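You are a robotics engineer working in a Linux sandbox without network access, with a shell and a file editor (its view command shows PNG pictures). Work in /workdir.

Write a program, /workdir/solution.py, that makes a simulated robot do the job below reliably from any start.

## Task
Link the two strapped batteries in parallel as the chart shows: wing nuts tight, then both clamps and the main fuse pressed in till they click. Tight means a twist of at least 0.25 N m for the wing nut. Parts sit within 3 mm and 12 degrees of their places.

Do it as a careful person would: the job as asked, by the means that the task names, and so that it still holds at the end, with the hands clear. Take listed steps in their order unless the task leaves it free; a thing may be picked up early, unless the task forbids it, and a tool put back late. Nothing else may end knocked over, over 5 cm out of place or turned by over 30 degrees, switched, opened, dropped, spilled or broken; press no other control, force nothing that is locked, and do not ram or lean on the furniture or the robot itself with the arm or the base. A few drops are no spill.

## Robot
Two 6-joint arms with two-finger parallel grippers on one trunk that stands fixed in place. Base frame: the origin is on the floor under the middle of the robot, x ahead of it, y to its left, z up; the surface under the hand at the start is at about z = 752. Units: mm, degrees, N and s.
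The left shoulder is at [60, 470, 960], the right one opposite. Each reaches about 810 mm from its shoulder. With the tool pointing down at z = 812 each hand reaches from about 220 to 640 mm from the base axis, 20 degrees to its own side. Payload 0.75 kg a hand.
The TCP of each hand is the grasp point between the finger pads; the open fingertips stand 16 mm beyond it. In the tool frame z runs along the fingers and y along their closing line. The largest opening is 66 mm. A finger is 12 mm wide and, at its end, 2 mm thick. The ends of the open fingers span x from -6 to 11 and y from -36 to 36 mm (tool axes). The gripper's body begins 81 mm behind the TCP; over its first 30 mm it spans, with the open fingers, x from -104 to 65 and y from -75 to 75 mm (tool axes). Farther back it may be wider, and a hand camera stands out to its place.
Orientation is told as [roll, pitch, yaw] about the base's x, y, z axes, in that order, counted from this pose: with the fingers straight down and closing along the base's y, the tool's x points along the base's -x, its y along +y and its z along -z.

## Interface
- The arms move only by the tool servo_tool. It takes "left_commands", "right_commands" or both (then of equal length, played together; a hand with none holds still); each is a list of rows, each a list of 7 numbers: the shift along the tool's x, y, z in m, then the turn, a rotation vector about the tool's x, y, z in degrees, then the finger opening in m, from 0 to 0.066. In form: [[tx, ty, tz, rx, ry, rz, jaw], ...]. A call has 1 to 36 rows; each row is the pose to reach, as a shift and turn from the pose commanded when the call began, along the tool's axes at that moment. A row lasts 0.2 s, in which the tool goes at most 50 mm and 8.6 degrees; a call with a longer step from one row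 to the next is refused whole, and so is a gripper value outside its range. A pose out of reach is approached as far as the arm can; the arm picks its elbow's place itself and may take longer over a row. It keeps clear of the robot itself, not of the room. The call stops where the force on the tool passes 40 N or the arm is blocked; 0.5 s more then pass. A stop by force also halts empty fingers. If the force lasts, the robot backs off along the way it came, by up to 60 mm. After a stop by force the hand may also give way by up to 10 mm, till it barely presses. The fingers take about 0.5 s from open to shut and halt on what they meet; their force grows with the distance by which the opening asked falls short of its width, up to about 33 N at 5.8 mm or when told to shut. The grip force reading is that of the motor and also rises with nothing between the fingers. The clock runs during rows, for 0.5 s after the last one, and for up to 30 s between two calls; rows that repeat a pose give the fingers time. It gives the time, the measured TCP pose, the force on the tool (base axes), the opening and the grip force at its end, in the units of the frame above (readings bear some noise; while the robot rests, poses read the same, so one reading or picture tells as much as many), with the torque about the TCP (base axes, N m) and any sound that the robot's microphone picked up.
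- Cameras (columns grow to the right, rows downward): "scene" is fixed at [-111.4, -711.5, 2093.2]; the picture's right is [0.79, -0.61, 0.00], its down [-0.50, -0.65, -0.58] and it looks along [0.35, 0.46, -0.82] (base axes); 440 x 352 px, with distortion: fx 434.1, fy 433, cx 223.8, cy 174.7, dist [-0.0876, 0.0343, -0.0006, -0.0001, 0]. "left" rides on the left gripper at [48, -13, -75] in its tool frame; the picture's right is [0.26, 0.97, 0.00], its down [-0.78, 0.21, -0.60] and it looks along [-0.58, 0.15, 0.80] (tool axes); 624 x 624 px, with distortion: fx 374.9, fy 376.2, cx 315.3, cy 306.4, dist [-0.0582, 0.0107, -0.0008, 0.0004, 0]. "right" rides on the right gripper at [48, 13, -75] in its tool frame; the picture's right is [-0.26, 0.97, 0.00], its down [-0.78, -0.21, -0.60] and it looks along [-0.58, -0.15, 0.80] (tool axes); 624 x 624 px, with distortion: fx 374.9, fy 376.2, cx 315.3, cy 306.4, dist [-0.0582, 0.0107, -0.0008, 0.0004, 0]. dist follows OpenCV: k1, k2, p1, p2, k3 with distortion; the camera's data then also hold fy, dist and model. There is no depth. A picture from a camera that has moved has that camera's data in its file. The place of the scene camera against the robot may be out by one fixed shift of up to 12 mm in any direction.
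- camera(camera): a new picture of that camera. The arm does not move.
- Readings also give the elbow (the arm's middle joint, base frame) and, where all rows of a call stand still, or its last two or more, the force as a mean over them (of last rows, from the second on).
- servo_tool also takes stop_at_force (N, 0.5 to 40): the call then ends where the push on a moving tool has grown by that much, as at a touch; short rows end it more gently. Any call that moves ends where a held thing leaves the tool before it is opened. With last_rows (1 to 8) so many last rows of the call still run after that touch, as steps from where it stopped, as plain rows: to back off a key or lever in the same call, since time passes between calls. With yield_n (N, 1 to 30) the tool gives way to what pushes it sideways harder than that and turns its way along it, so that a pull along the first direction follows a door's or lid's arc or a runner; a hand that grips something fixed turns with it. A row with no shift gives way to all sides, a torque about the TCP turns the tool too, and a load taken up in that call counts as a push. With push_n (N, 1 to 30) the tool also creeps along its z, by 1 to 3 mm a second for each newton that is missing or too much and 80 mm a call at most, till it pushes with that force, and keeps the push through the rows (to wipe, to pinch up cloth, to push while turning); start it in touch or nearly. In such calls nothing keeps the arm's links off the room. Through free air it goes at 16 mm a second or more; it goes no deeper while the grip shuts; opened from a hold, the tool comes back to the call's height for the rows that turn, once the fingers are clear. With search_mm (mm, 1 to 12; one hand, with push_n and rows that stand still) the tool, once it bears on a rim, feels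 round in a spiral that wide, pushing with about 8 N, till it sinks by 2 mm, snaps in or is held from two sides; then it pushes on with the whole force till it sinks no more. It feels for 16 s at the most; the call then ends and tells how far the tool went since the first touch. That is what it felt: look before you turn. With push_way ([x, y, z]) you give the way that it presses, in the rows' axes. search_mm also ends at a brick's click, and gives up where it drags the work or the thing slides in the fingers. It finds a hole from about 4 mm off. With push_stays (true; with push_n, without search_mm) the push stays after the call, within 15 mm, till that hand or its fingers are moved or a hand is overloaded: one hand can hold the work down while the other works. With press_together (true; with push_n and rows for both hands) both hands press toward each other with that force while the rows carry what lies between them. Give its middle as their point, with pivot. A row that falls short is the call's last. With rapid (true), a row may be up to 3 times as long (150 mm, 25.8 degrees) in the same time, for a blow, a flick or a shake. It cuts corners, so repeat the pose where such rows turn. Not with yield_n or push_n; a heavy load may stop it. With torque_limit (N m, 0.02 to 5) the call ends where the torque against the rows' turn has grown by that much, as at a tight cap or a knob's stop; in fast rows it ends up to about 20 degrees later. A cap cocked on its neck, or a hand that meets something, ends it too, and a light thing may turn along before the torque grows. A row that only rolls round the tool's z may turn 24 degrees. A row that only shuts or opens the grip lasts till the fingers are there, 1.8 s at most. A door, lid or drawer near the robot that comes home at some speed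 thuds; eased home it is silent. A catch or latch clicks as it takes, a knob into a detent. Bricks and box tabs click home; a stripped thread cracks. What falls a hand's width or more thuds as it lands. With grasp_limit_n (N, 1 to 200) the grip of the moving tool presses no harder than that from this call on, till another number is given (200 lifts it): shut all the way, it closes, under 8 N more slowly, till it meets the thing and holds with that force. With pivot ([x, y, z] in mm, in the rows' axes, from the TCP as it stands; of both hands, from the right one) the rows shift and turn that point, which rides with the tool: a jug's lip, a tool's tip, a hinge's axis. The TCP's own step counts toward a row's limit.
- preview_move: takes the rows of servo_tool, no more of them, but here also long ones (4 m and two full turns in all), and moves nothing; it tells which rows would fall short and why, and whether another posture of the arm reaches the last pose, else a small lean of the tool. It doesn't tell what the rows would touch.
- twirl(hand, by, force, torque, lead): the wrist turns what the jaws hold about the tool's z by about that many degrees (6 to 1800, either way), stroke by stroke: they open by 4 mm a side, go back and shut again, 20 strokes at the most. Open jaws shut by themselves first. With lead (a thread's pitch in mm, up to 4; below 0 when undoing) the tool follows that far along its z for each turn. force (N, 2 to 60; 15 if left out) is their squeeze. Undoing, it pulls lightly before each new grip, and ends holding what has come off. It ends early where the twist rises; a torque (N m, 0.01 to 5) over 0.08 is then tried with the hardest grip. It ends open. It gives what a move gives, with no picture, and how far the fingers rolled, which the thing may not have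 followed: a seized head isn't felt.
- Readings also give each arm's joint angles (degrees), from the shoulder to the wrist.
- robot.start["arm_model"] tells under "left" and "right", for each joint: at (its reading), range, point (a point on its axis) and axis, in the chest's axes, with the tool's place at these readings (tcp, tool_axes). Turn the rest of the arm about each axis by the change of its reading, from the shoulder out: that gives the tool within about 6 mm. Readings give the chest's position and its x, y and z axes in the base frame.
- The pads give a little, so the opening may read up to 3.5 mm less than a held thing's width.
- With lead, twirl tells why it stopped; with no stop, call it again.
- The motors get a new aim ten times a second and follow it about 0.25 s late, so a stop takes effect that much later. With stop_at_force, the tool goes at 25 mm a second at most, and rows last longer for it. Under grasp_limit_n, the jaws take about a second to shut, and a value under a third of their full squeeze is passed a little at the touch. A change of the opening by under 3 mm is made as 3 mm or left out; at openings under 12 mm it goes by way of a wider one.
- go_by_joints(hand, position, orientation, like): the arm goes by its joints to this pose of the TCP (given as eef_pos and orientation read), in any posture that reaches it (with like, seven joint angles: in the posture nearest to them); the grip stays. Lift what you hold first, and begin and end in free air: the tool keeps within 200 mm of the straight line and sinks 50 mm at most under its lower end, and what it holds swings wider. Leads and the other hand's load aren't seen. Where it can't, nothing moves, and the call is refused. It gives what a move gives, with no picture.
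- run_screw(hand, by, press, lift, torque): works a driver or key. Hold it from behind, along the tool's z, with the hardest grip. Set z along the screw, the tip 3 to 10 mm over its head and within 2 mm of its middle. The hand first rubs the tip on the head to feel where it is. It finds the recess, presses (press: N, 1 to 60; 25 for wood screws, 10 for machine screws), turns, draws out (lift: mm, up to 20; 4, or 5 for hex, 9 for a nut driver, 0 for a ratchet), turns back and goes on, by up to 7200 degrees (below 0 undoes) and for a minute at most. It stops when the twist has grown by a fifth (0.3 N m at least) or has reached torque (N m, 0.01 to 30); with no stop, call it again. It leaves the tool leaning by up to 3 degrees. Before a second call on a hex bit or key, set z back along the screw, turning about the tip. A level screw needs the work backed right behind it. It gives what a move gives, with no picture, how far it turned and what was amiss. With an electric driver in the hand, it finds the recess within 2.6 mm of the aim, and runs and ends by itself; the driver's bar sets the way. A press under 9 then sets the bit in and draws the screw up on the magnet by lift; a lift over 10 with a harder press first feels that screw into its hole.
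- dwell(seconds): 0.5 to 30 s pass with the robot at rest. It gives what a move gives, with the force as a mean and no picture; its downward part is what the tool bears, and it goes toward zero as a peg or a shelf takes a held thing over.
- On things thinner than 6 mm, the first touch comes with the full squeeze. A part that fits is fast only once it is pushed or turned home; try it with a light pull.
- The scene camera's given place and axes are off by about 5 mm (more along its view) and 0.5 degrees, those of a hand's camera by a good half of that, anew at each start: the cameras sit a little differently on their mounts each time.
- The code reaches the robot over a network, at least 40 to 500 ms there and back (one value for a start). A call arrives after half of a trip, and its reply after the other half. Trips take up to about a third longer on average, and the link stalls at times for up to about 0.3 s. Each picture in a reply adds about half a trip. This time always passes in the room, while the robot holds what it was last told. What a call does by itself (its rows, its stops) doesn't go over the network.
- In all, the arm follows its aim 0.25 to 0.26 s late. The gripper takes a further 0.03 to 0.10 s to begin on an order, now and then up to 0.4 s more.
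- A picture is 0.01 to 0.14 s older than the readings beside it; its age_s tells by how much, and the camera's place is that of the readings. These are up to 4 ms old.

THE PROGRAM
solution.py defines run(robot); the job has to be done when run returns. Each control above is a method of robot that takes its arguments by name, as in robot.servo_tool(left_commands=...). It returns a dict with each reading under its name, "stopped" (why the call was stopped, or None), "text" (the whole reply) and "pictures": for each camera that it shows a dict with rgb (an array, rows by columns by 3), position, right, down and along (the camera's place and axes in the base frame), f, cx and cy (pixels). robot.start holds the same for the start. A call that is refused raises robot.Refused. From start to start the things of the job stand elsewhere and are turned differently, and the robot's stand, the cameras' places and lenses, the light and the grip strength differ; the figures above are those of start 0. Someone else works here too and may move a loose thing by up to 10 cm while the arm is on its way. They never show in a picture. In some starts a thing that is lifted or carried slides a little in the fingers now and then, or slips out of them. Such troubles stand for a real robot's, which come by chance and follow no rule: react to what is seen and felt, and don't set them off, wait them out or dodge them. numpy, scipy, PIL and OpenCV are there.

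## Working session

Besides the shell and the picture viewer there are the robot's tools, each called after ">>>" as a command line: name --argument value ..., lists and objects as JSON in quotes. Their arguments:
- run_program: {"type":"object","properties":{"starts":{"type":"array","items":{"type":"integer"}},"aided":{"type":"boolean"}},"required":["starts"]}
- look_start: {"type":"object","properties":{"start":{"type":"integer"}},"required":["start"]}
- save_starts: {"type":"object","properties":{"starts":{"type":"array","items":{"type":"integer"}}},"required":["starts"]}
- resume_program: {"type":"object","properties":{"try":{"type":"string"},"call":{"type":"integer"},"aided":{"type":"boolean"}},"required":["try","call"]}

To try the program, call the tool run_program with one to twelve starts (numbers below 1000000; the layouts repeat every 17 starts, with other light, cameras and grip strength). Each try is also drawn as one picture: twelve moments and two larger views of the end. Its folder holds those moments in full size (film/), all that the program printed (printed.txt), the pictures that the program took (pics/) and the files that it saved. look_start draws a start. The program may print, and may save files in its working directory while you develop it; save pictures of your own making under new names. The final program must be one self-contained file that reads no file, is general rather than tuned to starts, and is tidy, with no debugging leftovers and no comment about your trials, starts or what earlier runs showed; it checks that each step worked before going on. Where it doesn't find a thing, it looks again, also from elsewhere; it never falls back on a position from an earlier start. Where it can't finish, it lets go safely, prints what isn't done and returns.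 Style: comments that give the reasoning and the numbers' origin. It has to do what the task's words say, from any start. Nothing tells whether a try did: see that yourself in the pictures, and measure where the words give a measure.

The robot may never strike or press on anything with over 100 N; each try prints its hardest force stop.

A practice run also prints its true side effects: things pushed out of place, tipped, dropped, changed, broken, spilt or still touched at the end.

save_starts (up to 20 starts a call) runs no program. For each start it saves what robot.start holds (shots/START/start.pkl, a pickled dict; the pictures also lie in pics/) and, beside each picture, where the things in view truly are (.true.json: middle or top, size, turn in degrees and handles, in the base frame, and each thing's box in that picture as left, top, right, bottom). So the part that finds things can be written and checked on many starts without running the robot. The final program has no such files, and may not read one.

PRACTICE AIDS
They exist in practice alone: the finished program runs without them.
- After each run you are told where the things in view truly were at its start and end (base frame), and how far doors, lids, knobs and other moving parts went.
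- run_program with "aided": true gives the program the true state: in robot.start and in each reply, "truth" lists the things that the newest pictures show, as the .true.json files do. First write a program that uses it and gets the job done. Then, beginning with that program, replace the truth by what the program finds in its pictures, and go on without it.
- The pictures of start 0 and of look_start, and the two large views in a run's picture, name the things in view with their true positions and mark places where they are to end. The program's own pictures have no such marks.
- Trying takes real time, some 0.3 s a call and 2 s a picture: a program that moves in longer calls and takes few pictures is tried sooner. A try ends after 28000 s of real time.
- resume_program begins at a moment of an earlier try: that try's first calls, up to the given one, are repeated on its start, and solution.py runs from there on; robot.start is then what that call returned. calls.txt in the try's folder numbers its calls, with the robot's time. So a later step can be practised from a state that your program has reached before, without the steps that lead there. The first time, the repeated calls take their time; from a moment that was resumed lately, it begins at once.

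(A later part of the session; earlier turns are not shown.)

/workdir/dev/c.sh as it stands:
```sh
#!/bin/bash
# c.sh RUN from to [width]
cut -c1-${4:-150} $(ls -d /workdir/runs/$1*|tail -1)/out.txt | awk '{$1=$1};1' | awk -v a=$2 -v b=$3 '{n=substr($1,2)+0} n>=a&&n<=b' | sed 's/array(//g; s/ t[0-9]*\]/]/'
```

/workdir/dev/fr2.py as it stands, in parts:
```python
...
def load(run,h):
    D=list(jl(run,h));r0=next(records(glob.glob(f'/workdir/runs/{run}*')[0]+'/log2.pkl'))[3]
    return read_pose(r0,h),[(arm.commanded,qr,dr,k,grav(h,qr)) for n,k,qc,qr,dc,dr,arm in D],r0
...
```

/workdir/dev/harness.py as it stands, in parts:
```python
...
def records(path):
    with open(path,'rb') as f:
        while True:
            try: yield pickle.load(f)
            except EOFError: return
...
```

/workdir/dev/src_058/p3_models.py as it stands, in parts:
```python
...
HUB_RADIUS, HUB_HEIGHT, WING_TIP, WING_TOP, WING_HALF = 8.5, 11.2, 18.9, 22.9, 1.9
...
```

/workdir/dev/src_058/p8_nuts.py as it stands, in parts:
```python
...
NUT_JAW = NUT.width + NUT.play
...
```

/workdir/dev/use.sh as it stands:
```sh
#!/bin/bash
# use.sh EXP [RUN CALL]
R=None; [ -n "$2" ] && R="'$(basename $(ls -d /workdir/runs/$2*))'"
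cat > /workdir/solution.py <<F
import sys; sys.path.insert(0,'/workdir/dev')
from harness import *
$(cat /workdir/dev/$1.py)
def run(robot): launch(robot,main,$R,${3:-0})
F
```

View /workdir/view/a.png

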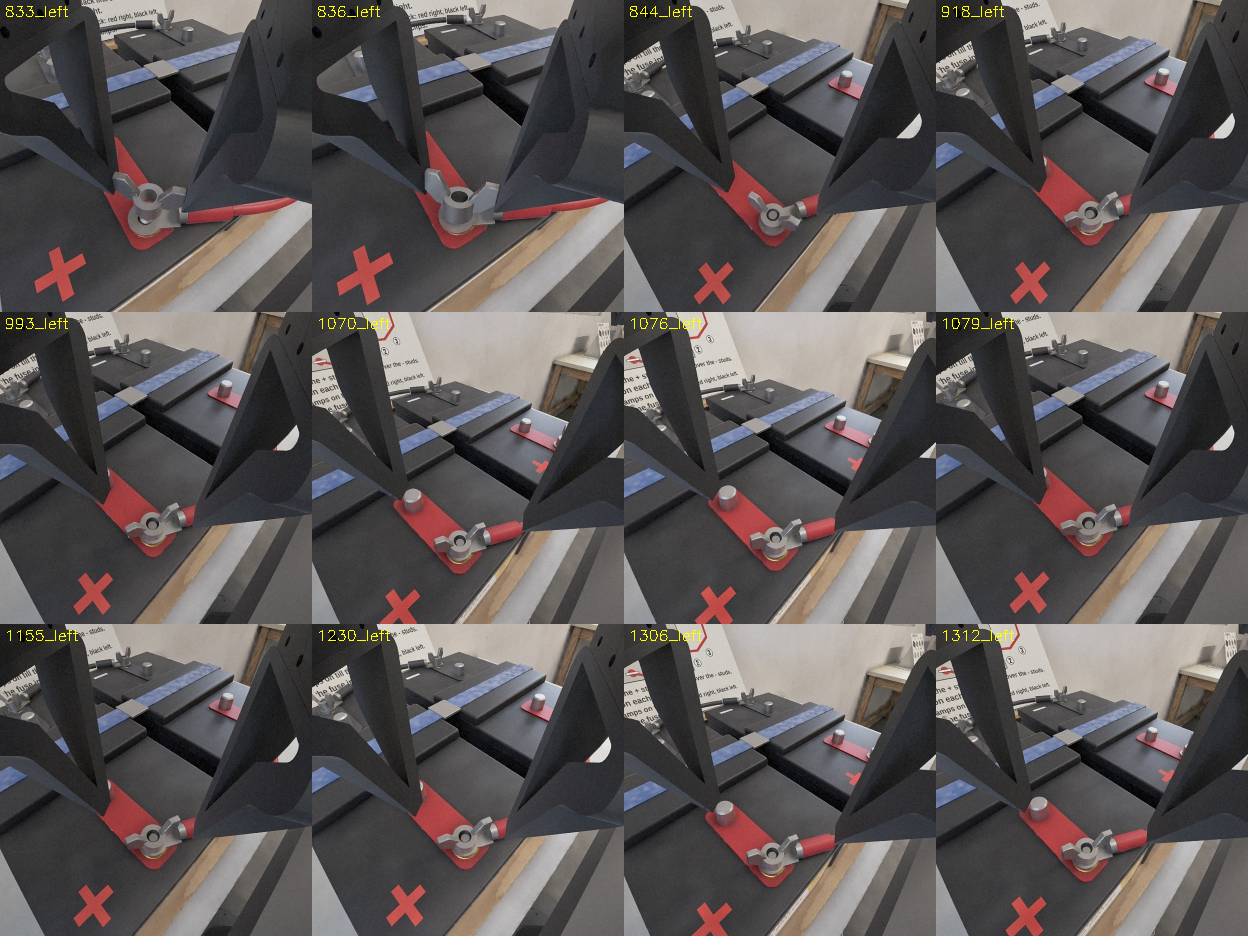

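```bash
cd /workdir && dev/use.sh all && cat dev/all.py dev/t61.py
```

```text
def main(job,r):
    undone=[step[0] for step in dropwhile(lambda step: job.attempt(*step), job.steps())]
    print("Not done: " + "; ".join(undone) + "." if undone else "All done.")
from harness import *
for run in sorted(glob.glob(f'/workdir/runs/{sys.argv[1]}*')):
    R=[x for x in records(run+'/log2.pkl')];out=[]
    for h in('right','left'):
        I=[i for i,(n,name,a,r) in enumerate(R) if a and 'torque_limit' in a and h+'_commands' in a]
        if not I: continue
        P=np.array([R[i][3][h+'_eef_pos'] for i in range(I[0]-3,I[-1]+1) if h+'_eef_pos' in R[i][3]])
        z=P[:,2]-P[0,2];d=norm(P[:,:2]-P[0,:2],axis=1)
        out.append(f'{h[0]} x{P[0,0]:.0f} n{len(I)} z1 {z[3]:.1f} zmid {z[len(z)//2]:.1f} zend {z[-1]:.1f} zmin {z.min():.1f} side {d.max():.0f}')
    print(run[-3:],' | '.join(out))
```

>>> run_program --starts '[237,230]' --aided true

```text
start 237: the program ran to its end; ended at 1599 s after 1009 calls; force stops 0; side effects: none; picture: runs/060_start237/film.png
truly, at the start (base frame, mm): red ring lug middle [290.0, -340.0, 746.0], turned -120.0 degrees; red ring lug middle [284.0, -503.0, 746.0], turned 115.0 degrees; black ring lug middle [337.0, 461.0, 746.0], turned -77.0 degrees; black ring lug middle [294.0, 304.0, 746.0], turned 47.0 degrees; wing nut middle [379.0, -304.0, 751.0], turned -31.0 degrees; wing nut middle [295.0, -418.0, 751.0], turned 30.0 degrees; red push-on clamp middle [621.0, -500.0, 752.0], turned 180.0 degrees; wing nut middle [428.0, 278.0, 751.0], turned -14.0 degrees; wing nut middle [397.0, 334.0, 751.0], turned -5.0 degrees; black push-on clamp middle [553.0, 475.0, 752.0], turned -4.0 degrees; main fuse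 middle [588.0, 402.0, 759.0], turned 28.0 degrees; red link middle [261.0, -420.0, 745.0]
truly, at the end (base frame, mm): red ring lug middle [276.0, 52.0, 929.0], turned -117.0 degrees; red ring lug middle [277.0, -112.0, 929.0], turned 117.0 degrees; black ring lug middle [565.0, 51.0, 929.0], turned -62.0 degrees; black ring lug middle [565.0, -112.0, 929.0], turned 62.0 degrees; wing nut middle [285.0, -130.0, 937.0], turned 118.0 degrees; wing nut middle [555.0, -130.0, 937.0], turned 101.0 degrees; red push-on clamp middle [345.0, -144.0, 935.0], turned -89.0 degrees; wing nut middle [285.0, 70.0, 937.0], turned -180.0 degrees; wing nut middle [555.0, 70.0, 937.0], turned 15.0 degrees; black push-on clamp middle [495.0, 84.0, 935.0], turned -91.0 degrees; main fuse middle [625.0, -344.0, 779.0], turned 90.0 degrees; red link middle [251.0, -30.0, 928.0]; red feed middle [423.0, -299.0, 821.0]; black feed middle [487.0, 231.0, 839.0]; black link middle [591.0, -31.0, 928.0]

start 230: the program ran to its end; ended at 1308 s after 937 calls; force stops 0; side effects: none; picture: runs/060_start230/film.png
truly, at the start (base frame, mm): red ring lug middle [283.0, -250.0, 746.0], turned -123.0 degrees; red ring lug middle [269.0, -413.0, 746.0], turned 113.0 degrees; black ring lug middle [273.0, 515.0, 746.0], turned -67.0 degrees; black ring lug middle [260.0, 352.0, 746.0], turned 57.0 degrees; wing nut middle [346.0, -251.0, 751.0], turned 5.0 degrees; wing nut middle [464.0, -189.0, 751.0], turned -18.0 degrees; red push-on clamp middle [607.0, -436.0, 752.0], turned -176.0 degrees; wing nut middle [371.0, 344.0, 751.0], turned 14.0 degrees; wing nut middle [419.0, 396.0, 751.0], turned -8.0 degrees; black push-on clamp middle [597.0, 587.0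, 752.0], turned -3.0 degrees; main fuse middle [560.0, 477.0, 759.0], turned 4.0 degrees; red link middle [251.0, -329.0, 745.0]; black link middle [292.0, 431.0, 745.0]
truly, at the end (base frame, mm): red ring lug middle [276.0, 152.0, 929.0], turned -117.0 degrees; red ring lug middle [276.0, -12.0, 929.0], turned 117.0 degrees; black ring lug middle [564.0, 152.0, 929.0], turned -62.0 degrees; black ring lug middle [564.0, -12.0, 929.0], turned 62.0 degrees; wing nut middle [555.0, -30.0, 937.0], turned -68.0 degrees; wing nut middle [285.0, -30.0, 937.0], turned -55.0 degrees; red push-on clamp middle [345.0, -44.0, 935.0], turned -91.0 degrees; wing nut middle [555.0, 170.0, 937.0], turned 16.0 degrees; wing nut middle [285.0, 170.0, 937.0], turned -173.0 degrees; black push-on clamp middle [495.0, 184.0, 935.0], turned -90.0 degrees; main fuse middle [625.0, -244.0, 779.0], turned -90.0 degrees; red link middle [251.0, 70.0, 928.0]; red feed middle [418.0, -196.0, 817.0]; black feed middle [493.0, 341.0, 841.0]; black link middle [589.0, 70.0, 928.0]
```

```bash
cd /workdir; for s in 237 230; do dev/c.sh 060_start$s 0 2000 | grep -n -A12 "left + stud" | cut -c1-220; done; cd dev; python t61.py 060; python t61.py 058; cat harness.py
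```

```text
117:[745] == the nut on the left + stud
118-[748] scan wing nut [(0.41, [464., 297., 738.])), (0.39, [435., 322., 738.])), (0.39, [481., 290., 739.]))]
119-[751] scan wing nut [(0.75, [418., 280., 737.])), (0.53, [417., 419., 738.])), (0.41, [410., 388., 739.]))]
120-[754] again wing nut 0.77 137 [ 1.8 -0.7 0.6 -0.1 0.3 -1.2]
121-[757] take 0.75 135.06 [ 0.19 0.45 -0.42 -0.11 -0.21 -0.17]
122-[758] at grasp [ 1.03 0.03 0.06 -0.04 -0.17 -0.25] [ 25.3 30.3 106.7 6. 40.6 103.9] [ 0.9 -1.6 1.4]
123-[773] lowered wing nut {} [ 0.21 -0.22 10.98] [-0.36 0.14 0.38] [ 1. -1.5 9.8]
124-[773] engage from a 74.69
125-[782] nut 0.78 138 [-0.33 0.05 -0.45] h 10.58 a 104.59 true (105, 944.0, 0)
126-[787] fork [ 0.05 -0.35 -0.8 0.44 -0.2 -0.05]
127-[838] < servo_tool stopped in row 6 (left hand): the torque grew by the amount asked; the commanded pose is now the measured one
128-[838] stopped 12 [59.3 19.6 82.9 5.8 74.4 20.3] [ 0.07 0.01 -0.04] 26.6
129-[847] tighten 18 [0.04 0.03 0.01 0.03 0.07 0.06 0.06 1.05] [59.3 19.6 82.9 5.8 74.4 5.2] [-1.4 -0.4 -1.2] 26.6
102:[679] == the nut on the left + stud
103-[682] scan wing nut [(0.38, [411., 392., 741.])), (0.32, [497., 392., 740.])), (0.32, [471., 557., 740.]))]
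104-[685] scan wing nut [(0.72, [415., 396., 740.])), (0.45, [543., 259., 741.])), (0.28, [417., 259., 741.]))]
105-[688] again wing nut 0.73 131 [ 0.7 -1.5 0.4 -0. 0.2 0.9]
106-[691] take 0.73 130.61 [ 0.26 0.39 0.24 0.3 -0.11 0.28]
107-[693] at grasp [ 0.33 -1.08 0.49 0.21 0.34 -0.03] [ 12.7 25.2 116.9 -2.9 37.9 95.6] [-2.1 1.1 1.5]
108-[705] lowered wing nut {} [ 0.03 -0.11 10.9 ] [-0.63 -0.11 0.48] [-2.9 1.2 6.8]
109-[705] engage from a 74.55
110-[712] nut 0.77 137 [ 0.23 0.39 -0.72] h 10.45 a 107.33 true (106, 944.0, 0)
111-[714] fork [ 0.52 -0.08 -0.58 0.13 0.08 0.42]
112-[765] < servo_tool stopped in row 6 (left hand): the torque grew by the amount asked; the commanded pose is now the measured one
113-[765] stopped 12 [ 53.9 6. 102.8 -1.8 70.2 19.8] [-0.03 -0.02 -0.05] 25.8
114-[774] tighten 18 [0.05 0.06 0.08 0.02 0.07 0.05 0.05 0.85] [ 53.9 6. 102.7 -2. 70.1 4.6] [ 0.6 -1.2 -0.3] 25.8
230 r x288 n13 z1 0.2 zmid 1.2 zend 1.6 zmin 0.0 side 5 | l x288 n13 z1 0.3 zmid 1.1 zend 1.5 zmin 0.0 side 3
237 r x282 n13 z1 0.2 zmid 1.0 zend 1.6 zmin 0.0 side 4 | l x276 n13 z1 0.4 zmid 1.0 zend 1.5 zmin -0.3 side 4
203 r x282 n13 z1 0.0 zmid 0.8 zend 1.9 zmin 0.0 side 4 | l x277 n13 z1 0.1 zmid 0.7 zend 1.5 zmin 0.0 side 3
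208 r x382 n13 z1 0.2 zmid -0.2 zend 0.9 zmin -1.0 side 3 | l x384 n13 z1 0.4 zmid 1.0 zend 1.6 zmin 0.0 side 5
216 r x340 n13 z1 0.1 zmid 1.2 zend 1.8 zmin 0.0 side 4 | l x337 n13 z1 0.3 zmid 1.1 zend 0.8 zmin 0.0 side 4
218 r x333 n13 z1 1.5 zmid 1.0 zend 4.4 zmin -0.5 side 7 | l x340 n13 z1 0.3 zmid 0.7 zend 0.8 zmin 0.0 side 3
220 r x283 n13 z1 0.0 zmid 1.0 zend 1.4 zmin 0.0 side 3 | l x277 n13 z1 0.0 zmid 0.7 zend 1.7 zmin -0.1 side 4
222 r x337 n13 z1 -0.1 zmid 1.5 zend 2.0 zmin -0.2 side 4 | l x332 n13 z1 0.1 zmid 0.3 zend 1.2 zmin 0.0 side 3
223 r x334 n13 z1 0.2 zmid 1.5 zend 2.0 zmin 0.0 side 5 | l x330 n13 z1 0.1 zmid 2.7 zend 1.7 zmin -1.0 side 4
224 r x330 n13 z1 -0.2 zmid 0.2 zend 0.8 zmin -0.3 side 3 | l x339 n13 z1 -0.5 zmid -0.2 zend -0.6 zmin -2.5 side 3
225 r x383 n13 z1 0.3 zmid 5.0 zend 2.7 zmin -0.9 side 4 | l x386 n13 z1 -0.1 zmid 0.8 zend 1.8 zmin -0.1 side 4
226 r x283 n13 z1 -0.1 zmid -0.4 zend 0.7 zmin -1.0 side 3 | l x290 n13 z1 0.3 zmid 1.0 zend 1.3 zmin 0.0 side 5
227 r x285 n13 z1 0.1 zmid 1.0 zend 2.4 zmin -0.9 side 4 | l x283 n13 z1 0.3 zmid 1.6 zend 2.1 zmin 0.0 side 4
228 r x288 n13 z1 -0.1 zmid 0.0 zend 0.0 zmin -0.2 side 3 | l x286 n13 z1 -0.1 zmid 0.4 zend 0.6 zmin -0.3 side 3
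import builtins,time,traceback,copyreg,io
from lib import *
import lib
class Proxy:
    def __init__(s,robot,n):
        s.strict=False;s._r=robot;s.n=n;s.start=robot.start;s.Refused=robot.Refused;s.log=[];s.job=None;s.truth=robot.start.get('truth');s.rec('start',None,robot.start)
    def rec(s,name,args,rep):
        r={k:v for k,v in rep.items() if k!='pictures'}
        r['pictures']={c:{k:v for k,v in p.items() if k!='rgb'} for c,p in rep.get('pictures',{}).items()}
        for c,p in rep.get('pictures',{}).items(): cv2.imwrite(f'im_{s.n:03d}_{c}.png',p['rgb'][...,::-1])
        s.log.append((s.n,name,args,r));s.truth=rep.get('truth') or s.truth
        with open('log2.pkl','ab') as f: pickle.dump(s.log[-1],f)
    def save(s):
        if s.job is None: return
        class Pk(pickle.Pickler):
            def persistent_id(p,o):
                if o is s: return 'robot'
                if isinstance(o,Picture) or (isinstance(o,np.ndarray) and o.size>50000): return 'none'
        with open('states.pkl','ab') as f:
            b=io.BytesIO();Pk(b).dump(s.job);pickle.dump((s.n,b.getvalue()),f)
    def __getattr__(s,name):
        def f(**a):
            s.save()
            try: rep=getattr(s._r,name)(**a)
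            except s.Refused as e: print('REFUSED',name,e);raise
            s.n+=1;s.rec(name,a,rep)
            extra=[l for l in rep['text'].split('\n') if not l.startswith(('left_','right_','time','chest','left joints','right joints','taken','stops so far'))]
            if extra: print('  <',name,' | '.join(extra))
            if s.strict and name=='servo_tool' and (rep.get('stopped') and not ('stop_at_force' in a or 'torque_limit' in a or 'search_mm' in a) or 'out of reach' in rep['text']): raise RuntimeError('strict')
            return rep
        return f
    def things(s,name): return [t for t in s.truth if t['name']==name]
def records(path):
    with open(path,'rb') as f:
        while True:
            try: yield pickle.load(f)
            except EOFError: return
def loadstate(run,call,robot=None):
    class Up(pickle.Unpickler):
        def persistent_load(p,i): return robot if i=='robot' else None
    return Up(io.BytesIO([b for n,b in records(run+'/states.pkl') if n==call][-1])).load()
def launch(robot,main,run=None,call=0):
    out=open('out.txt','w');P=builtins.print;t0=time.time()
    r=Proxy(robot,call)
    def pr(*a,**k): P(f'[{r.n} t{r.job.rig.reply["time"] if r.job else 0:.0f}]',*a,file=out,flush=True)
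    builtins.print=pr
    try:
        r.job=loadstate('/workdir/runs/'+run,call,r) if run else Job(r)
        r.job.__class__=Job
        main(r.job,r)
    except Exception: P(traceback.format_exc(),file=out,flush=True);P('EXCEPTION')
    finally: r.save();pr('real',round(time.time()-t0));builtins.print=P
def views(run,calls=None):
    """rebuild Views of a run from its saved states"""
    run=sorted(glob.glob(f'/workdir/runs/{run}*'))[0];St=dict(records(run+'/states.pkl'))
    class Up(pickle.Unpickler):
        def persistent_load(p,i): return None
    for n,name,a,r in records(run+'/log2.pkl'):
        if name=='camera' and a['camera']!='scene' and (calls is None or n in calls):
            job=Up(io.BytesIO(St[n-1])).load();h=a['camera'];arm=getattr(job.rig,h)
            v=View({**r['pictures'][h],'rgb':cv2.imread(f'{run}/im_{n:03d}_{h}.png')[...,::-1]},job.rig.calibration,h,arm.joints,arm.opening)
            v.n=n;v.job=job;v.truth=r.get('truth');v.opening=arm.opening;yield v
```

```bash
cd /workdir && sed -n 1004,1030p runs/059_start237/calls.txt | awk '{printf "%s:%s%s ",$1,$2,substr($4,1,1)}'; echo; python - <<'E'
import json,glob,numpy as np
for n in (844,918,993,1079,1155):
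    j=json.load(open(f'runs/059_start237/pics/{n}_left.json'));print(n,np.round(j['position'],1),np.round(j['along'],3))
import sys;sys.path.insert(0,'dev')
from harness import *
for n,name,a,r in records('runs/060_start237/log2.pkl'):
    if name=='camera' and 775<n<790: print(n,np.round(r['pictures']['left']['position'],1),np.round(r['pictures']['left']['along'],3),r['left_eef_pos'])
    if 782<n<793 and name!='camera': print(n,r['left_eef_pos'],r['left_joint angles'])
E
sed -n 1,298p src/p4_calib.py | sed -n '/^class Calibration/,/^class Overhead/p' | head -190
```

```text
1004:1649.2d 1005:1649.4c 1006:1651.3s 1007:1653.0s 1008:1655.8s 1009:1658.7s 1010:1660.0d 1011:1660.2c 1012:1662.2s 1013:1663.5d 1014:1663.7c 1015:1666.0s 1016:1666.9s 1017:1667.9s 1018:1668.8s 1019:1669.8s 1020:1671.5s 1021:1672.7s 1022:1675.2s 1023:1676.5s 1024:1679.0s 1025:1680.2s 1026:1682.7s 1027:1683.8s 1028:1686.5s 1029:1687.6s 1030:1690.1s 
844 [ 243.6  105.3 1064. ] [ 0.386 -0.478 -0.789]
918 [ 246.3  106.7 1062.2] [ 0.387 -0.47  -0.793]
993 [ 245.8  106.5 1063. ] [ 0.384 -0.47  -0.795]
1079 [ 245.2  107.4 1062.8] [ 0.388 -0.47  -0.793]
1155 [ 245.4  106.9 1062.2] [ 0.39  -0.47  -0.792]
class Calibration:
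    JOINTS = {"left": slice(0, 6), "right": slice(12, 18)}
    MOUNT = {"left": slice(6, 12), "right": slice(18, 24)}
    BANK = slice(24, 28)                                # x, y, z and yaw of the battery pair

    def __init__(self, mounts):
        self.given_mounts = mounts
        # The task puts the batteries' tray at about z = 752; their washers are 170 mm higher.
        self.state = np.r_[np.zeros(24), 450.0, 0.0, 922.0, 0.0]
        arm = [0.6, 0.7, 0.9, 2.5, 2.5, 2.5, 3.0, 3.0, 3.5, 0.35, 0.35, 0.35]
        self.covariance = spread(*arm, *arm, 150, 150, 2, 5)

    def true_tool(self, hand, read, joints, state=None):
        errors = (self.state if state is None else state)[self.JOINTS[hand]]
        return forward(hand, joints + errors) @ inv(forward(hand, joints)) @ read

    def read_tool(self, hand, tool, like):
        """What the motors read when the tool truly has this pose."""
        joints = backward(hand, tool, like)
        return forward(hand, joints - self.state[self.JOINTS[hand]]) @ inv(forward(hand, joints)) @ tool

    def mount(self, hand, state=None):
        return nudged(self.given_mounts[hand], (self.state if state is None else state)[self.MOUNT[hand]])

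    def bank(self, state=None):
        x, y, z, yaw = (self.state if state is None else state)[self.BANK]
        return upright((x, y, z), yaw)

    def _slope(self, model, state):
        frame = model(state)
        steps = 1e-3 * np.eye(len(state))
        return frame, np.array([change_to(frame, model(state + step)) for step in steps]).T / 1e-3

    def expect(self, model):
        """The pose that model(state) gives, with its covariance."""
        frame, slope = self._slope(model, self.state)
        return frame, slope @ self.covariance @ slope.T

    def learn(self, model, match, noise):
        """Takes in a measured pose, unless it lies far outside what is known (6 sigma)."""
        weight = match.information @ inv(np.eye(6) + noise @ match.information)
        known, state = inv(self.covariance), self.state
        for _ in range(3):
            frame, slope = self._slope(model, state)
            total = known + slope.T @ weight @ slope
            miss = change_to(frame, match.pose)
            step = np.linalg.solve(total, slope.T @ weight @ miss + known @ (self.state - state))
            state, miss = state + step, miss - slope @ step
        surprise = miss @ weight @ miss + (state - self.state) @ known @ (state - self.state)
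        if surprise < 36:
            self.state, self.covariance = state, inv(total)
        return surprise < 36


class View(Picture):
    """A hand camera's picture, placed in the base frame by the calibration."""

    def __init__(self, data, calibration, hand, joints, opening):
        super().__init__(data)
        self.calibration, self.hand = calibration, hand
        self.read = camera_pose(data) @ inv(calibration.given_mounts[hand])
        self.joints = backward(hand, self.read, joints)
        self.fingers = finger_shape(opening)
        self._place()

    def _camera(self, state=None):
        return (self.calibration.true_tool(self.hand, self.read, self.joints, state)
                @ self.calibration.mount(self.hand, state))

    def _place(self):
        self.tool = self.calibration.true_tool(self.hand, self.read, self.joints)
        self.camera = self._camera()
        self.screens[:1] = [(self.fingers, inv(self.calibration.mount(self.hand)), 1.0)]

    def _finger_model(self, state):
        return inv(self.calibration.mount(self.hand, state))

    def finger_guesses(self):
        """Poses at which the fingers' outline seems to fit."""
        guess, covariance = self.calibration.expect(self._finger_model)
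        bare = self.unscreened()
        return [bare.match(self.fingers, [shifted(guess, Z * depth)], 0.6 * covariance + FINGER_NOISE, 2).pose
                for depth in (-8, -4, 0, 4, 8)]

    def finger_match(self, guess):
        """The fingers' fit near a guess, and its worth. The cut-outs in them have edges too, which fit as
        well 7 mm farther off; but only the true outline has the light room beside it."""
        bare = self.unscreened()
        found = bare.refine(self.fingers, guess, guess, 4 * FINGER_NOISE, 2.5)
        _, _, pixels, normals, _ = bare.outline(self.fingers, found.pose)
        u, v = np.clip(np.rint(pixels + 4 * normals), 0, self.size - 1).astype(int).T
        return found, found.share * (self.channels[v, u, 0] ** 2).sum() / max(len(u), 1)

    def unscreened(self):
        bare = copy(self)
        bare.screens = []
        return bare

    def learn_fingers(self, found):
        """Takes the camera's seat from the fingers' outline."""
        self.calibration.learn(self._finger_model, found, FINGER_NOISE)

    def _bank_model(self, state):
        return inv(self._camera(state)) @ self.calibration.bank(state)

    def bank_match(self):
        guess, covariance = self.calibration.expect(self._bank_model)
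        return self.match(BATTERIES, [guess], covariance + 4 * carried(ARM_NOISE, guess[:3, 3]))

    def learn_bank(self, found=None):
        found = found or self.bank_match()
        learnt = (found.share > 0.65 and found.count > 20 and self.calibration.learn(
            self._bank_model, found, carried(ARM_NOISE, found.pose[:3, 3])))
        self._place()
        return learnt

    def find(self, shape, guesses, covariance, keep=3):
        """Fits a shape near guesses in the base frame; the match's pose is in the base frame too."""
        back = inv(self.camera)
        found = self.match(shape, [back @ guess for guess in guesses], in_axes(covariance, back[:3, :3]), keep)
        return found._replace(pose=self.camera @ found.pose,
                              information=in_axes(found.information, self.camera[:3, :3]))

    def find_askew(self, shape, guess):
        """Fits a shape that may lie on something: a little nearer or farther, and sloping."""
        ray = guess[:3, 3] - self.camera[:3, 3]
        ray /= max(-ray[2], 0.3 * norm(ray))
        guesses = [turned_about(shifted(guess, ray * depth), guess[:3, 3], guess[:3, 1] * slope)
                   for depth in (0, -10, 10) for slope in (0, -12, 12)]
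        return self.find(shape, guesses, spread(4, 4, 4, 6, 6, 6), 2)

    def on_level(self, pixels, height):
        """Where the rays through these pixels meet a level plane."""
        rays = self.rays(pixels) @ self.camera[:3, :3].T
        return self.camera[:3, 3] + rays * (height - self.camera[2, 3]) / np.minimum(rays[:, 2:], -1e-3)

    def mask(self, colour, width=0):
        """The pixels of a colour, judged by hue or against their neighbours, not by the light's strength."""
        r, g, b = cv2.GaussianBlur(self.rgb.astype(np.float32), (0, 0), 1.0).transpose(2, 0, 1)
        if colour == ANY:
            return g >= 0
        if colour == RED:
            return (r > 1.55 * g + 8) & (g - b < 0.25 * (r - b))
        if colour == YELLOW:
            return (g > 1.4 * b + 8) & (r > 0.95 * g) & (r < 1.6 * g)
        window = np.ones((int(width) | 1,) * 2, np.uint8)
        if colour == LIGHT:
            return g > 1.4 * cv2.morphologyEx(g, cv2.MORPH_OPEN, window) + 8
        return g < 0.6 * cv2.morphologyEx(g, cv2.MORPH_CLOSE, window)

    def share_of(self, colour, points):
        """The share of the points in view that show a colour."""
        points = at(inv(self.camera), points)
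        u, v = np.rint(self.pixels(points[self.shows(points)])).astype(int).T
        return self.mask(colour)[v, u].sum() / max(len(u), 1)

    def reddened(self, part, frame):
        """Whether what is taken for a dark part is really its red twin."""
        return part.colour == DARK and self.share_of(RED, at(frame, part.inside)) > 0.6

    def first_bank_match(self):
        """Finds the batteries anywhere in the picture. A brass washer on a red plate is a + stud of
        either battery; the right choice explains the more edges."""
        red, yellow = self.mask(RED), self.mask(YELLOW)
        _, _, stats, centres = cv2.connectedComponentsWithStats(yellow.astype(np.uint8))
        back, bank = inv(self.camera), self.calibration.bank()
        best = Match(back @ bank, np.zeros((6, 6)), 0.0, 0.0)
        for (left, top, width, height, area), centre in zip(stats[1:], centres[1:]):
            around = np.s_[max(0, top - 8):top + height + 8, max(0, left - 8):left + width + 8]
            if area < 40 or red[around].mean() < 0.15:
                continue
            washer = self.on_level(centre, bank[2, 3])[0]
            ray = unit(at(back, washer))
            # Before calibration the camera may lean by 4 degrees, which misjudges the washer's distance.
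            doubt = spread(1.5, 1.5, 1.5, 3.5, 3.5, 3.5)
            doubt[:3, :3] += 12.0 ** 2 * np.outer(ray, ray)
            for y in (TERMINAL_Y, -TERMINAL_Y):
                guess = back @ shifted(bank, washer - at(bank, (-STUD_X, y, 0)))
                found = self.match(BATTERIES, [guess], carried(doubt, guess[:3, 3] - at(back, washer)), 4)
                found = self.refine(BATTERIES, found.pose, found.pose, spread(9, 9, 9, 3, 3, 3), 6)
                if found.share * found.count > best.share * best.count:
                    best = found
        return best

    def scan(self, part, level, wanted, askew=False):
        """Fits of a part that lies on a level, or askew near it, wherever wanted(points) allows; the best first."""
        back, step = inv(self.camera), 2
        scale = self.focal[0] / max(self.camera[2, 3] - level, 120)          # px per mm, roughly
        mask = self.mask(part.colour, (16 if part.colour == LIGHT else 75) * scale)
        rows, columns = np.nonzero(mask[::step, ::step])Traceback (most recent call last):
  File "<stdin>", line 7, in <module>
KeyError: 'left_eef_pos'
```

```bash
cd /workdir && cat > solution.py <<'E'
import numpy as np, cv2, pickle
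def run(robot):
    log=[]
    def show(tag,r):
        print(tag,r['left_eef_pos'],r['left_joint angles'],r['left_contact_force'],r['left_ft_torque'],r['left_gripper_width'],r['stopped'] if 'stopped' in r else '',
              [(t['middle'],t.get('turn')) for t in (r.get('truth') or []) if t['name']=='wing nut' and abs(t['middle'][0]-285)<5 and t['middle'][1]>0][:1])
    def pic(tag):
        robot.dwell(seconds=0.5); r=robot.camera(camera='left'); cv2.imwrite(f'p_{tag}.png',r['pictures']['left']['rgb'][...,::-1]); log.append((tag,r)); pickle.dump(log,open('p.pkl','wb'))
    show('start',robot.start); pic('0')
    def roll(a,jaw,**o):
        n=int(abs(a)/23.5)+1
        return robot.servo_tool(left_commands=[[0,0,0,0,0,a*(k+1)/n,jaw/1000] for k in range(n)],**o)
    show('back',roll(-103,56))
    for i in range(4):
        show('grip',robot.servo_tool(left_commands=[[0,0,0,0,0,0,.026]])); 
        if i<2: pic(f'{i}g')
        r=roll(206,26,torque_limit=.35); show('roll',r)
        if i<2: pic(f'{i}r')
        if r['stopped']: break
        show('open',robot.servo_tool(left_commands=[[0,0,0,0,0,0,.056]]))
        show('back',roll(-206,56))
    pic('end')
E
grep -n "^NUT \|^NUT=\|NUT = " -A3 src/p3_models.py | head; python - <<'E'
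import sys;sys.path.insert(0,'/workdir/dev')
from harness import *
print(NUT_JAW, WING_TOP, WING_TIP)
for n,name,a,r in records('/workdir/runs/060_start237/log2.pkl'):
    if name=='camera' and 775<n<790: print(n,np.round(r['pictures']['left']['position'],1),np.round(r['pictures']['left']['along'],3))
    if 780<n<796 and name!='camera': print(n,r['left_eef_pos'],r['left_joint angles'])
    if n==782: print([t for t in r['truth'] if t['name']=='wing nut'][:1])
E
```

```text
138:NUT = Part("wing nut", nut_shape(), DARK, [(0, 0, 10)], circle(23, 5, range(0, 360, 10)), pose(), 180, 37, 11)
139-FUSE = Part("fuse", fuse_shape(), YELLOW, [(0, 0, 0), (12, 0, 0), (-12, 0, 0)],
140-            [(26, 0, 4), (-26, 0, 4)], pose(Z * FUSE_RADIUS), 180, 21.5, 14)
141-HOLDER = Part("fuse holder", holder_shape(), DARK, [(0, 42, 0), (0, -42, 0), (-20, 0, 0)],
48 22.9 18.9
781 [275.8, 67.4, 986.3] [59.2, 18.8, 0.0, 78.9, 6.1, 80.6, 1.0]
782 [ 244.6  107.3 1060.5] [ 0.38 -0.47 -0.8 ]
[{'name': 'wing nut', 'centre': [285.0, -130.0, 937.0], 'size': [38.0, 17.0, 23.0], 'yaw': 118.0, 'tilt': 0, 'foot_top_z': [925.0, 948.0]}]
783 [275.8, 65.5, 960.0] [59.5, 19.8, 0.0, 82.4, 5.8, 75.8, 1.3]
784 [275.6, 66.5, 957.7] [59.5, 19.8, 0.0, 82.8, 5.8, 75.6, 1.3]
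785 [274.8, 67.8, 957.6] [59.5, 19.8, 0.0, 82.9, 5.6, 75.9, 1.3]
786 [275.6, 67.7, 957.6] [59.5, 19.9, 0.0, 82.8, 5.4, 75.9, 1.3]
787 [276.0, 66.7, 957.5] [59.5, 19.9, 0.0, 82.6, 5.5, 75.8, 1.3]
788 [276.1, 66.7, 957.5] [59.5, 19.9, 0.0, 82.7, 5.5, 75.7, 46.1]
789 [275.8, 66.6, 957.5] [59.5, 19.9, 0.0, 82.7, 5.6, 75.7, 46.4]
790 [275.3, 66.3, 957.9] [59.6, 19.9, 0.0, 82.7, 5.5, 75.7, -101.0]
791 [275.8, 66.3, 957.6] [59.6, 19.9, 0.0, 82.7, 5.3, 75.7, -101.4]
792 [276.4, 65.9, 957.7] [59.6, 19.9, 0.0, 82.7, 5.4, 75.4, 103.9]
793 [276.5, 66.1, 957.6] [59.6, 19.9, 0.0, 82.7, 5.3, 75.4, 104.2]
794 [275.3, 66.7, 957.7] [59.6, 19.9, 0.0, 82.7, 5.5, 75.7, -101.0]
795 [276.0, 66.3, 957.8] [59.6, 19.8, 0.0, 82.7, 5.4, 75.5, -101.6]
```

```bash
cd /workdir && sed -i "s/,56)/,48)/g; s/\.056/.048/; s/t\['middle'\]/t['centre']/g; s/t.get('turn')/t['yaw']/" solution.py
```

```text
(no output)
```

>>> resume_program --try "059_start237" --call 1019 --aided true

```text
start 237: the program ran to its end; ended at 1710 s after 29 calls; force stops 0; side effects: none; picture: runs/061_start237/film.png
truly, at the start (base frame, mm): red ring lug middle [290.0, -340.0, 746.0], turned -120.0 degrees; red ring lug middle [284.0, -503.0, 746.0], turned 115.0 degrees; black ring lug middle [337.0, 461.0, 746.0], turned -77.0 degrees; black ring lug middle [294.0, 304.0, 746.0], turned 47.0 degrees; wing nut middle [379.0, -304.0, 751.0], turned -31.0 degrees; wing nut middle [295.0, -418.0, 751.0], turned 30.0 degrees; red push-on clamp middle [621.0, -500.0, 752.0], turned 180.0 degrees; wing nut middle [428.0, 278.0, 751.0], turned -14.0 degrees; wing nut middle [397.0, 334.0, 751.0], turned -5.0 degrees; black push-on clamp middle [553.0, 475.0, 752.0], turned -4.0 degrees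; main fuse middle [588.0, 402.0, 759.0], turned 28.0 degrees; red link middle [261.0, -420.0, 745.0]
truly, at the end (base frame, mm): red ring lug middle [276.0, 52.0, 929.0], turned -118.0 degrees; red ring lug middle [277.0, -112.0, 929.0], turned 117.0 degrees; black ring lug middle [564.0, 52.0, 929.0], turned -63.0 degrees; wing nut middle [285.0, -130.0, 937.0], turned 116.0 degrees; wing nut middle [555.0, -130.0, 937.0], turned 103.0 degrees; red push-on clamp middle [621.0, -500.0, 752.0], turned 180.0 degrees; wing nut middle [285.0, 70.0, 938.0], turned -111.0 degrees; black push-on clamp middle [553.0, 475.0, 752.0], turned -4.0 degrees; main fuse middle [588.0, 402.0, 759.0], turned 28.0 degrees; red link middle [251.0, -30.0, 927.0]; black link middle [589.0, -30.0, 928.0]; red feed middle [485.0, -421.0, 745.0]; black feed middle [475.0, 368.0, 745.0]
959.1] [59.4, 19.7, 0.0, 82.8, 5.7, 75.4, 103.3] [2.6, -2.5, 0.9] [-0.01, 0.03, -0.02] 48.1 None [([285.0, 70.0, 938.0], -113.0)]
grip [276.6, 66.4, 959.0] [59.4, 19.7, 0.0, 82.8, 5.6, 75.4, 104.1] [0.6, -1.7, -0.8] [0.07, 0.01, 0.03] 25.9 None [([285.0, 70.0, 938.0], -113.0)]
roll [276.6, 66.5, 959.0] [59.4, 19.7, 0.0, 82.8, 5.6, 75.4, -101.1] [1.6, -3.4, 0.4] [0.07, 0.04, 0.04] 25.9 None [([286.0, 70.0, 937.0], 67.0)]
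open [276.4, 66.4, 958.9] [59.4, 19.6, 0.0, 82.9, 5.6, 75.3, -101.7] [1.1, -1.9, 0.6] [0.03, 0.0, 0.02] 48.1 None [([285.0, 70.0, 938.0], 66.0)]
back [275.8, 67.3, 958.8] [59.4, 19.6, 0.0, 82.9, 5.7, 75.6, 103.3] [-0.7, 0.6, 0.0] [0.03, -0.03, -0.05] 48.1 None [([285.0, 70.0, 938.0], 66.0)]
grip [275.6, 67.1, 958.9] [59.4, 19.6, 0.0, 82.9, 5.8, 75.6, 103.7] [0.3, -1.3, -1.3] [0.03, -0.04, -0.03] 25.9 None [([285.0, 70.0, 938.0], 66.0)]
roll [276.2, 67.1, 959.0] [59.4, 19.6, 0.0, 82.9, 5.6, 75.5, -101.2] [1.4, -1.9, 0.7] [-0.06, -0.03, 0.04] 25.9 None [([286.0, 70.0, 937.0], -111.0)]
open [276.0, 67.1, 959.1] [59.4, 19.6, 0.0, 82.9, 5.7, 75.5, -102.0] [0.8, -2.4, -1.1] [0.03, -0.02, 0.04] 48.1 None [([285.0, 70.0, 938.0], -112.0)]
back [275.8, 67.3, 959.0] [59.4, 19.6, 0.0, 82.9, 5.7, 75.6, 103.1] [-0.3, -0.3, -0.4] [0.0, -0.05, -0.03] 48.1 None [([285.0, 70.0, 938.0], -112.0)]
grip [276.1, 67.4, 959.0] [59.4, 19.6, 0.0, 82.9, 5.6, 75.6, 104.1] [0.7, -1.5, 0.4] [0.04, -0.01, 0.0] 25.9 None [([285.0, 70.0, 938.0], -112.0)]
roll [276.2, 67.7, 959.0] [59.4, 19.6, 0.0, 82.9, 5.5, 75.6, -101.1] [-1.4, 0.9, -1.6] [-0.06, -0.04, 0.04] 25.9 None [([286.0, 70.0, 937.0], 69.0)]
open [275.8, 67.5, 959.1] [59.4, 19.5, 0.0, 82.9, 5.6, 75.6, -102.0] [-0.7, -0.5, -1.0] [-0.01, -0.04, 0.03] 48.1 None [([285.0, 70.0, 938.0], 68.0)]
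back [276.3, 67.4, 959.3] [59.4, 19.6, 0.0, 82.9, 5.6, 75.5, 103.5] [-0.4, -0.7, 0.0] [0.05, 0.0, 0.0] 48.1 None [([285.0, 70.0, 938.0], 68.0)]
grip [276.0, 67.1, 959.3] [59.4, 19.5, 0.0, 82.9, 5.7, 75.5, 103.9] [-0.5, -0.3, -0.2] [0.04, -0.01, -0.08] 25.9 None [([285.0, 70.0, 938.0], 68.0)]
roll [276.0, 68.2, 959.5] [59.4, 19.5, 0.0, 82.9, 5.4, 75.8, -101.0] [-1.6, 2.1, -1.2] [-0.1, -0.02, 0.04] 25.9 None [([286.0, 70.0, 937.0], -111.0)]
open [276.3, 67.3, 959.7] [59.4, 19.5, 0.0, 82.9, 5.5, 75.5, -101.8] [-0.2, 1.4, 0.0] [0.0, -0.07, 0.04] 48.1 None [([285.0, 70.0, 938.0], -111.0)]
back [276.4, 66.9, 959.7] [59.4, 19.5, 0.0, 82.9, 5.6, 75.5, 103.5] [0.2, -2.1, -0.8] [0.02, 0.05, -0.01] 48.1 None [([285.0, 70.0, 938.0], -111.0)]
```

```bash
cd /workdir; head -12 runs/061_start237/printed.txt | cut -c1-200; python - <<'E'
L=[l.split() for l in open('runs/059_start230/calls.txt')]
T=[(int(l[0]),float(l[1]),l[3]) for l in L]
s=''
for (n,t,k),(n0,t0,_) in zip(T[1:],T):
    if 680<n<880: s+=(f'\n[{n}C] ' if k=='camera' else f'{t-t0:.1f} ' if k!='dwell' else '')
print(s)
E
ls runs/059_start230/pics | grep png | sed 's/_.*//' | sort -n | awk '$1>740 && $1<960' | tr '\n' ' '
```

```text
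start [276.5, 67.5, 959.1] [59.4, 19.7, 0.0, 82.8, 5.5, 75.7, 0.8] [-0.2, 0.0, -0.8] [-0.09, 0.01, -0.01] 48.1 None [([285.0, 70.0, 938.0], -113.0)]
back [276.5, 66.2, 959.1] [59.4, 19.7, 0.0, 82.8, 5.7, 75.4, 103.3] [2.6, -2.5, 0.9] [-0.01, 0.03, -0.02] 48.1 None [([285.0, 70.0, 938.0], -113.0)]
grip [276.6, 66.4, 959.0] [59.4, 19.7, 0.0, 82.8, 5.6, 75.4, 104.1] [0.6, -1.7, -0.8] [0.07, 0.01, 0.03] 25.9 None [([285.0, 70.0, 938.0], -113.0)]
roll [276.6, 66.5, 959.0] [59.4, 19.7, 0.0, 82.8, 5.6, 75.4, -101.1] [1.6, -3.4, 0.4] [0.07, 0.04, 0.04] 25.9 None [([286.0, 70.0, 937.0], 67.0)]
open [276.4, 66.4, 958.9] [59.4, 19.6, 0.0, 82.9, 5.6, 75.3, -101.7] [1.1, -1.9, 0.6] [0.03, 0.0, 0.02] 48.1 None [([285.0, 70.0, 938.0], 66.0)]
back [275.8, 67.3, 958.8] [59.4, 19.6, 0.0, 82.9, 5.7, 75.6, 103.3] [-0.7, 0.6, 0.0] [0.03, -0.03, -0.05] 48.1 None [([285.0, 70.0, 938.0], 66.0)]
grip [275.6, 67.1, 958.9] [59.4, 19.6, 0.0, 82.9, 5.8, 75.6, 103.7] [0.3, -1.3, -1.3] [0.03, -0.04, -0.03] 25.9 None [([285.0, 70.0, 938.0], 66.0)]
roll [276.2, 67.1, 959.0] [59.4, 19.6, 0.0, 82.9, 5.6, 75.5, -101.2] [1.4, -1.9, 0.7] [-0.06, -0.03, 0.04] 25.9 None [([286.0, 70.0, 937.0], -111.0)]
open [276.0, 67.1, 959.1] [59.4, 19.6, 0.0, 82.9, 5.7, 75.5, -102.0] [0.8, -2.4, -1.1] [0.03, -0.02, 0.04] 48.1 None [([285.0, 70.0, 938.0], -112.0)]
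back [275.8, 67.3, 959.0] [59.4, 19.6, 0.0, 82.9, 5.7, 75.6, 103.1] [-0.3, -0.3, -0.4] [0.0, -0.05, -0.03] 48.1 None [([285.0, 70.0, 938.0], -112.0)]
grip [276.1, 67.4, 959.0] [59.4, 19.6, 0.0, 82.9, 5.6, 75.6, 104.1] [0.7, -1.5, 0.4] [0.04, -0.01, 0.0] 25.9 None [([285.0, 70.0, 938.0], -112.0)]
roll [276.2, 67.7, 959.0] [59.4, 19.6, 0.0, 82.9, 5.5, 75.6, -101.1] [-1.4, 0.9, -1.6] [-0.06, -0.04, 0.04] 25.9 None [([286.0, 70.0, 937.0], 69.0)]
0.8 
[683C] 1.2 0.7 0.8 0.8 2.5 
[690C] 2.1 0.8 0.8 0.8 0.9 1.0 1.2 
[699C] 2.2 0.8 0.7 0.8 0.8 1.0 0.9 2.0 1.0 2.5 0.9 2.9 1.0 2.3 1.0 2.4 0.9 2.4 1.0 2.9 1.0 2.3 1.0 2.4 1.0 2.4 1.0 2.9 1.0 2.3 1.0 2.4 1.0 2.3 1.0 2.4 0.9 2.4 1.0 2.4 0.9 2.4 1.0 2.3 1.0 2.4 0.9 2.5 1.0 2.4 0.9 2.4 1.0 2.3 1.0 2.3 0.9 0.8 0.8 0.8 0.7 0.8 0.8 0.8 0.8 0.8 0.8 0.8 0.8 0.8 0.7 0.8 1.0 1.8 1.4 3.0 
[777C] 2.2 0.9 0.8 0.8 0.8 0.7 1.2 2.0 1.0 2.3 1.0 1.1 1.2 0.8 0.8 0.8 0.8 0.8 0.7 0.8 0.8 0.9 0.8 0.8 0.8 0.7 0.8 0.9 0.9 1.0 1.4 1.2 
[811C] 2.3 0.8 0.8 0.8 0.9 1.3 1.2 0.8 0.8 0.7 0.8 0.8 0.8 0.7 0.8 1.3 0.8 0.8 0.8 0.8 0.7 0.9 1.1 1.4 1.4 1.1 2.8 
[840C] 2.0 1.6 2.2 2.2 
[846C] 2.2 
[849C] 2.2 0.8 0.8 0.8 0.7 1.0 1.0 1.2 1.0 0.8 0.7 0.8 0.8 0.9 0.7 0.9 0.8 0.7 1.0 1.0 1.4 1.1 2.2 
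[874C] 3.3 1.2 
[878C] 4.4 
746 756 836 870 900 906 909 934 938 942 945 951 955 
```

```bash
cd /workdir && cat dev/t62.py; cd dev; python t62.py 058; python t62.py 060;  python t62.py 057; cd ..; grep -h "tighten\|stopped in row.*torque" runs/05[78]*/out.txt runs/060*/out.txt | sed 's/.*stopped in row \([0-9]*\).*/row \1/; s/.*tighten \([-0-9]*\) \(\[[^]]*\]\).*/\1 \2/' | paste - - | cut -c1-110 | head -70; grep -l "crack" runs/*/out.txt | head; grep -h "heard" runs/05*/out.txt | sed 's/.*heard/heard/' | cut -c1-40 | sort | uniq -c
```

```text
# overtravel of each nut: true yaw at engagement minus true yaw at the end (mod 180)
from harness import *
import re
for run in sorted(glob.glob(f'/workdir/runs/{sys.argv[1]}*')):
    T=[(n,r['truth']) for n,name,a,r in records(run+'/log2.pkl') if name=='camera' and r.get('truth')]
    E=[int(re.match(r'\[(\d+)',l)[1]) for l in open(run+'/out.txt') if 'engage from' in l];out=[]
    for e in E:
        tr=[t for n,t in T if n<=e][-1]
        c=[t for t in tr if t['name']=='wing nut' and 941<t['centre'][2]<950]
        if not c: out.append('?');continue
        c=c[0];L=[t for n,tt in T for t in tt if n>e and t['name']=='wing nut' and norm(np.array(t['centre'][:2])-c['centre'][:2])<6]
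        out.append(f"{(c['yaw']-L[0]['yaw'])%180:3.0f}/{(c['yaw']-L[-1]['yaw']+40)%180-40:4.0f}")
    print(run[-3:],' | '.join(out))
203  30/  40 |  30/  51 |  29/  55 |  30/  45
208  29/  44 |  29/  48 |  30/  36 |  30/  44
216  29/  36 |  29/  57 |  30/  57 |  30/  44
218  29/  34 |  30/  35 |  30/  41 |  31/  44
220  30/  41 |  29/  44 |  29/  40 |  30/  45
222  30/  38 |  29/  43 |  30/  56 |  29/  62
223  30/  39 |  30/  50 |  30/  31 |  30/  39
224  30/  89 |  30/  42 |  30/  33 |  30/  45
225  29/  34 |  29/  78 |  29/  71 |  30/  49
226  30/  39 |  30/  59 |  29/  48 |  30/  58
227  30/  42 |  30/  49 |  30/  55 |  30/  44
228  30/  34 |  29/  50 |  30/  38 |  30/  44
230  29/  34 |  30/  43 |  30/  56 |  30/  44
237  31/  40 |  30/  45 |  29/  47 |  30/  44
212  30/  29 |  30/  41 |  30/  42 |  31/  38
213  30/  39 |  29/  49 |  30/  54 |  30/  49
214  27/  23 |  29/  42 |  30/  40 |  29/  50
215  30/  48 |  30/  49 |  29/  32 |  29/  72
216  30/  34 |  29/  45 |  30/  41 |  30/  44
217  29/  33 |  30/  44 |  29/  36 |  29/  48
218  25/  30 |  30/  42 |  30/  41 |  30/  37
219  29/  33 |  28/  48 |  30/  39 |  29/  50
220  30/  89 |  31/  51 |  29/  40 |  30/  39
221  30/  33 |  30/  44 |  30/  34 |  30/  51
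222  31/  33 |  29/  72 |  30/  32 |  30/  45
223 
row 6	18 [0.01 0.06 0.07 0.05 0.07 0.07 0.12 0.67]
row 5	12 [0.05 0.1  0.08 0.11 0.06 0.05 0.89]
row 6	24 [0.08 0.03 0.01 0.03 0.04 0.01 0.06 0.2  1.18]
row 6	24 [0.02 0.06 0.07 0.03 0.06 0.07 0.   0.05 1.21]
row 6	18 [0.06 0.01 0.   0.01 0.07 0.01 0.09 0.52]
row 6	24 [0.05 0.03 0.02 0.05 0.03 0.04 0.02 0.02 1.13]
row 6	24 [ 0.04 -0.01  0.03  0.03  0.05  0.07  0.04  0.08  1.14]
row 7	18 [-0.02  0.    0.05  0.07  0.08  0.03  0.11  1.03]
row 6	18 [0.03 0.03 0.07 0.02 0.08 0.07 0.06 1.04]
row 6	18 [0.04 0.05 0.01 0.05 0.04 0.04 0.07 0.5 ]
row 6	18 [0.06 0.06 0.08 0.06 0.03 0.07 0.03 1.05]
row 6	24 [0.05 0.08 0.08 0.05 0.09 0.03 0.07 0.47 1.16]
row 6	18 [0.04 0.03 0.05 0.02 0.06 0.04 0.07 0.52]
row 5	12 [0.05 0.06 0.07 0.05 0.04 0.03 0.63]
row 6	24 [0.06 0.06 0.04 0.07 0.09 0.09 0.05 0.12 1.13]
row 6	24 [0.03 0.08 0.   0.02 0.02 0.07 0.04 0.04 1.14]
row 6	24 [0.03 0.03 0.05 0.04 0.02 0.02 0.04 0.07 0.86]
row 5	12 [0.03 0.06 0.03 0.04 0.04 0.02 0.66]
row 6	18 [ 0.05  0.06 -0.01  0.04  0.02  0.    0.05  0.58]
row 6	24 [0.07 0.09 0.09 0.08 0.06 0.05 0.07 0.1  1.24]
row 7	18 [0.05 0.05 0.02 0.02 0.04 0.   0.03 1.  ]
row 6	18 [ 0.08  0.04  0.01  0.05 -0.01  0.03  0.07  0.98]
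row 6	24 [0.02 0.03 0.05 0.06 0.05 0.04 0.05 0.05 1.1 ]
row 6	18 [0.07 0.02 0.   0.02 0.03 0.   0.03 0.71]
row 6	24 [0.09 0.06 0.05 0.08 0.07 0.04 0.05 0.09 1.14]
row 6	18 [ 0.06  0.03  0.03  0.05  0.    0.05 -0.02  0.68]
row 6	18 [0.05 0.06 0.04 0.02 0.06 0.05 0.07 1.02]
row 6	18 [0.07 0.05 0.06 0.06 0.04 0.1  0.07 1.09]
row 5	12 [0.05 0.04 0.08 0.02 0.02 0.11 0.68]
row 5	18 [0.09 0.05 0.02 0.09 0.02 0.06 0.44 1.  ]
row 6	18 [0.03 0.06 0.03 0.05 0.03 0.04 0.03 0.84]
row 6	18 [0.05 0.04 0.04 0.05 0.05 0.04 0.06 1.01]
row 6	18 [0.08 0.06 0.05 0.04 0.03 0.06 0.05 0.98]
row 7	18 [0.04 0.03 0.02 0.02 0.   0.05 0.06 0.81]
row 6	24 [0.08 0.07 0.07 0.1  0.07 0.07 0.09 0.31 1.19]
row 5	12 [0.01 0.06 0.   0.05 0.08 0.04 0.5 ]
row 5	18 [0.07 0.03 0.04 0.07 0.02 0.06 0.27 0.97]
row 6	18 [0.03 0.03 0.07 0.06 0.09 0.07 0.07 0.61]
row 7	24 [0.03 0.05 0.06 0.06 0.05 0.05 0.06 0.26 1.17]
row 6	24 [0.03 0.01 0.06 0.05 0.03 0.06 0.05 0.17 1.15]
row 6	18 [0.08 0.01 0.01 0.08 0.03 0.04 0.37 1.01]
row 6	18 [0.06 0.07 0.05 0.04 0.07 0.06 0.08 1.01]
row 6	24 [0.07 0.07 0.07 0.06 0.05 0.04 0.04 0.06 1.17]
row 5	18 [0.09 0.05 0.04 0.06 0.02 0.05 0.33 1.02]
row 6	24 [0.04 0.09 0.02 0.02 0.07 0.05 0.03 0.19 1.23]
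row 6	18 [0.06 0.02 0.04 0.05 0.03 0.05 0.02 0.85]
row 6	18 [0.02 0.02 0.02 0.06 0.02 0.02 0.03 0.92]
row 6	18 [0.05 0.06 0.08 0.02 0.07 0.05 0.05 0.85]
row 6	18 [0.09 0.07 0.03 0.06 0.05 0.05 0.08 0.78]
row 6	18 [0.04 0.03 0.01 0.03 0.07 0.06 0.06 1.05]
      1 heard: pop
    164 heard: snap
    114 heard: thud
      1 heard: thud | stopped in row 11 (left ha
      1 heard: thud | stopped in row 20 (right h
      1 heard: thud | stopped in row 5 (left han
     18 heard: thud, thud
      1 heard: thud, thud, thud
```

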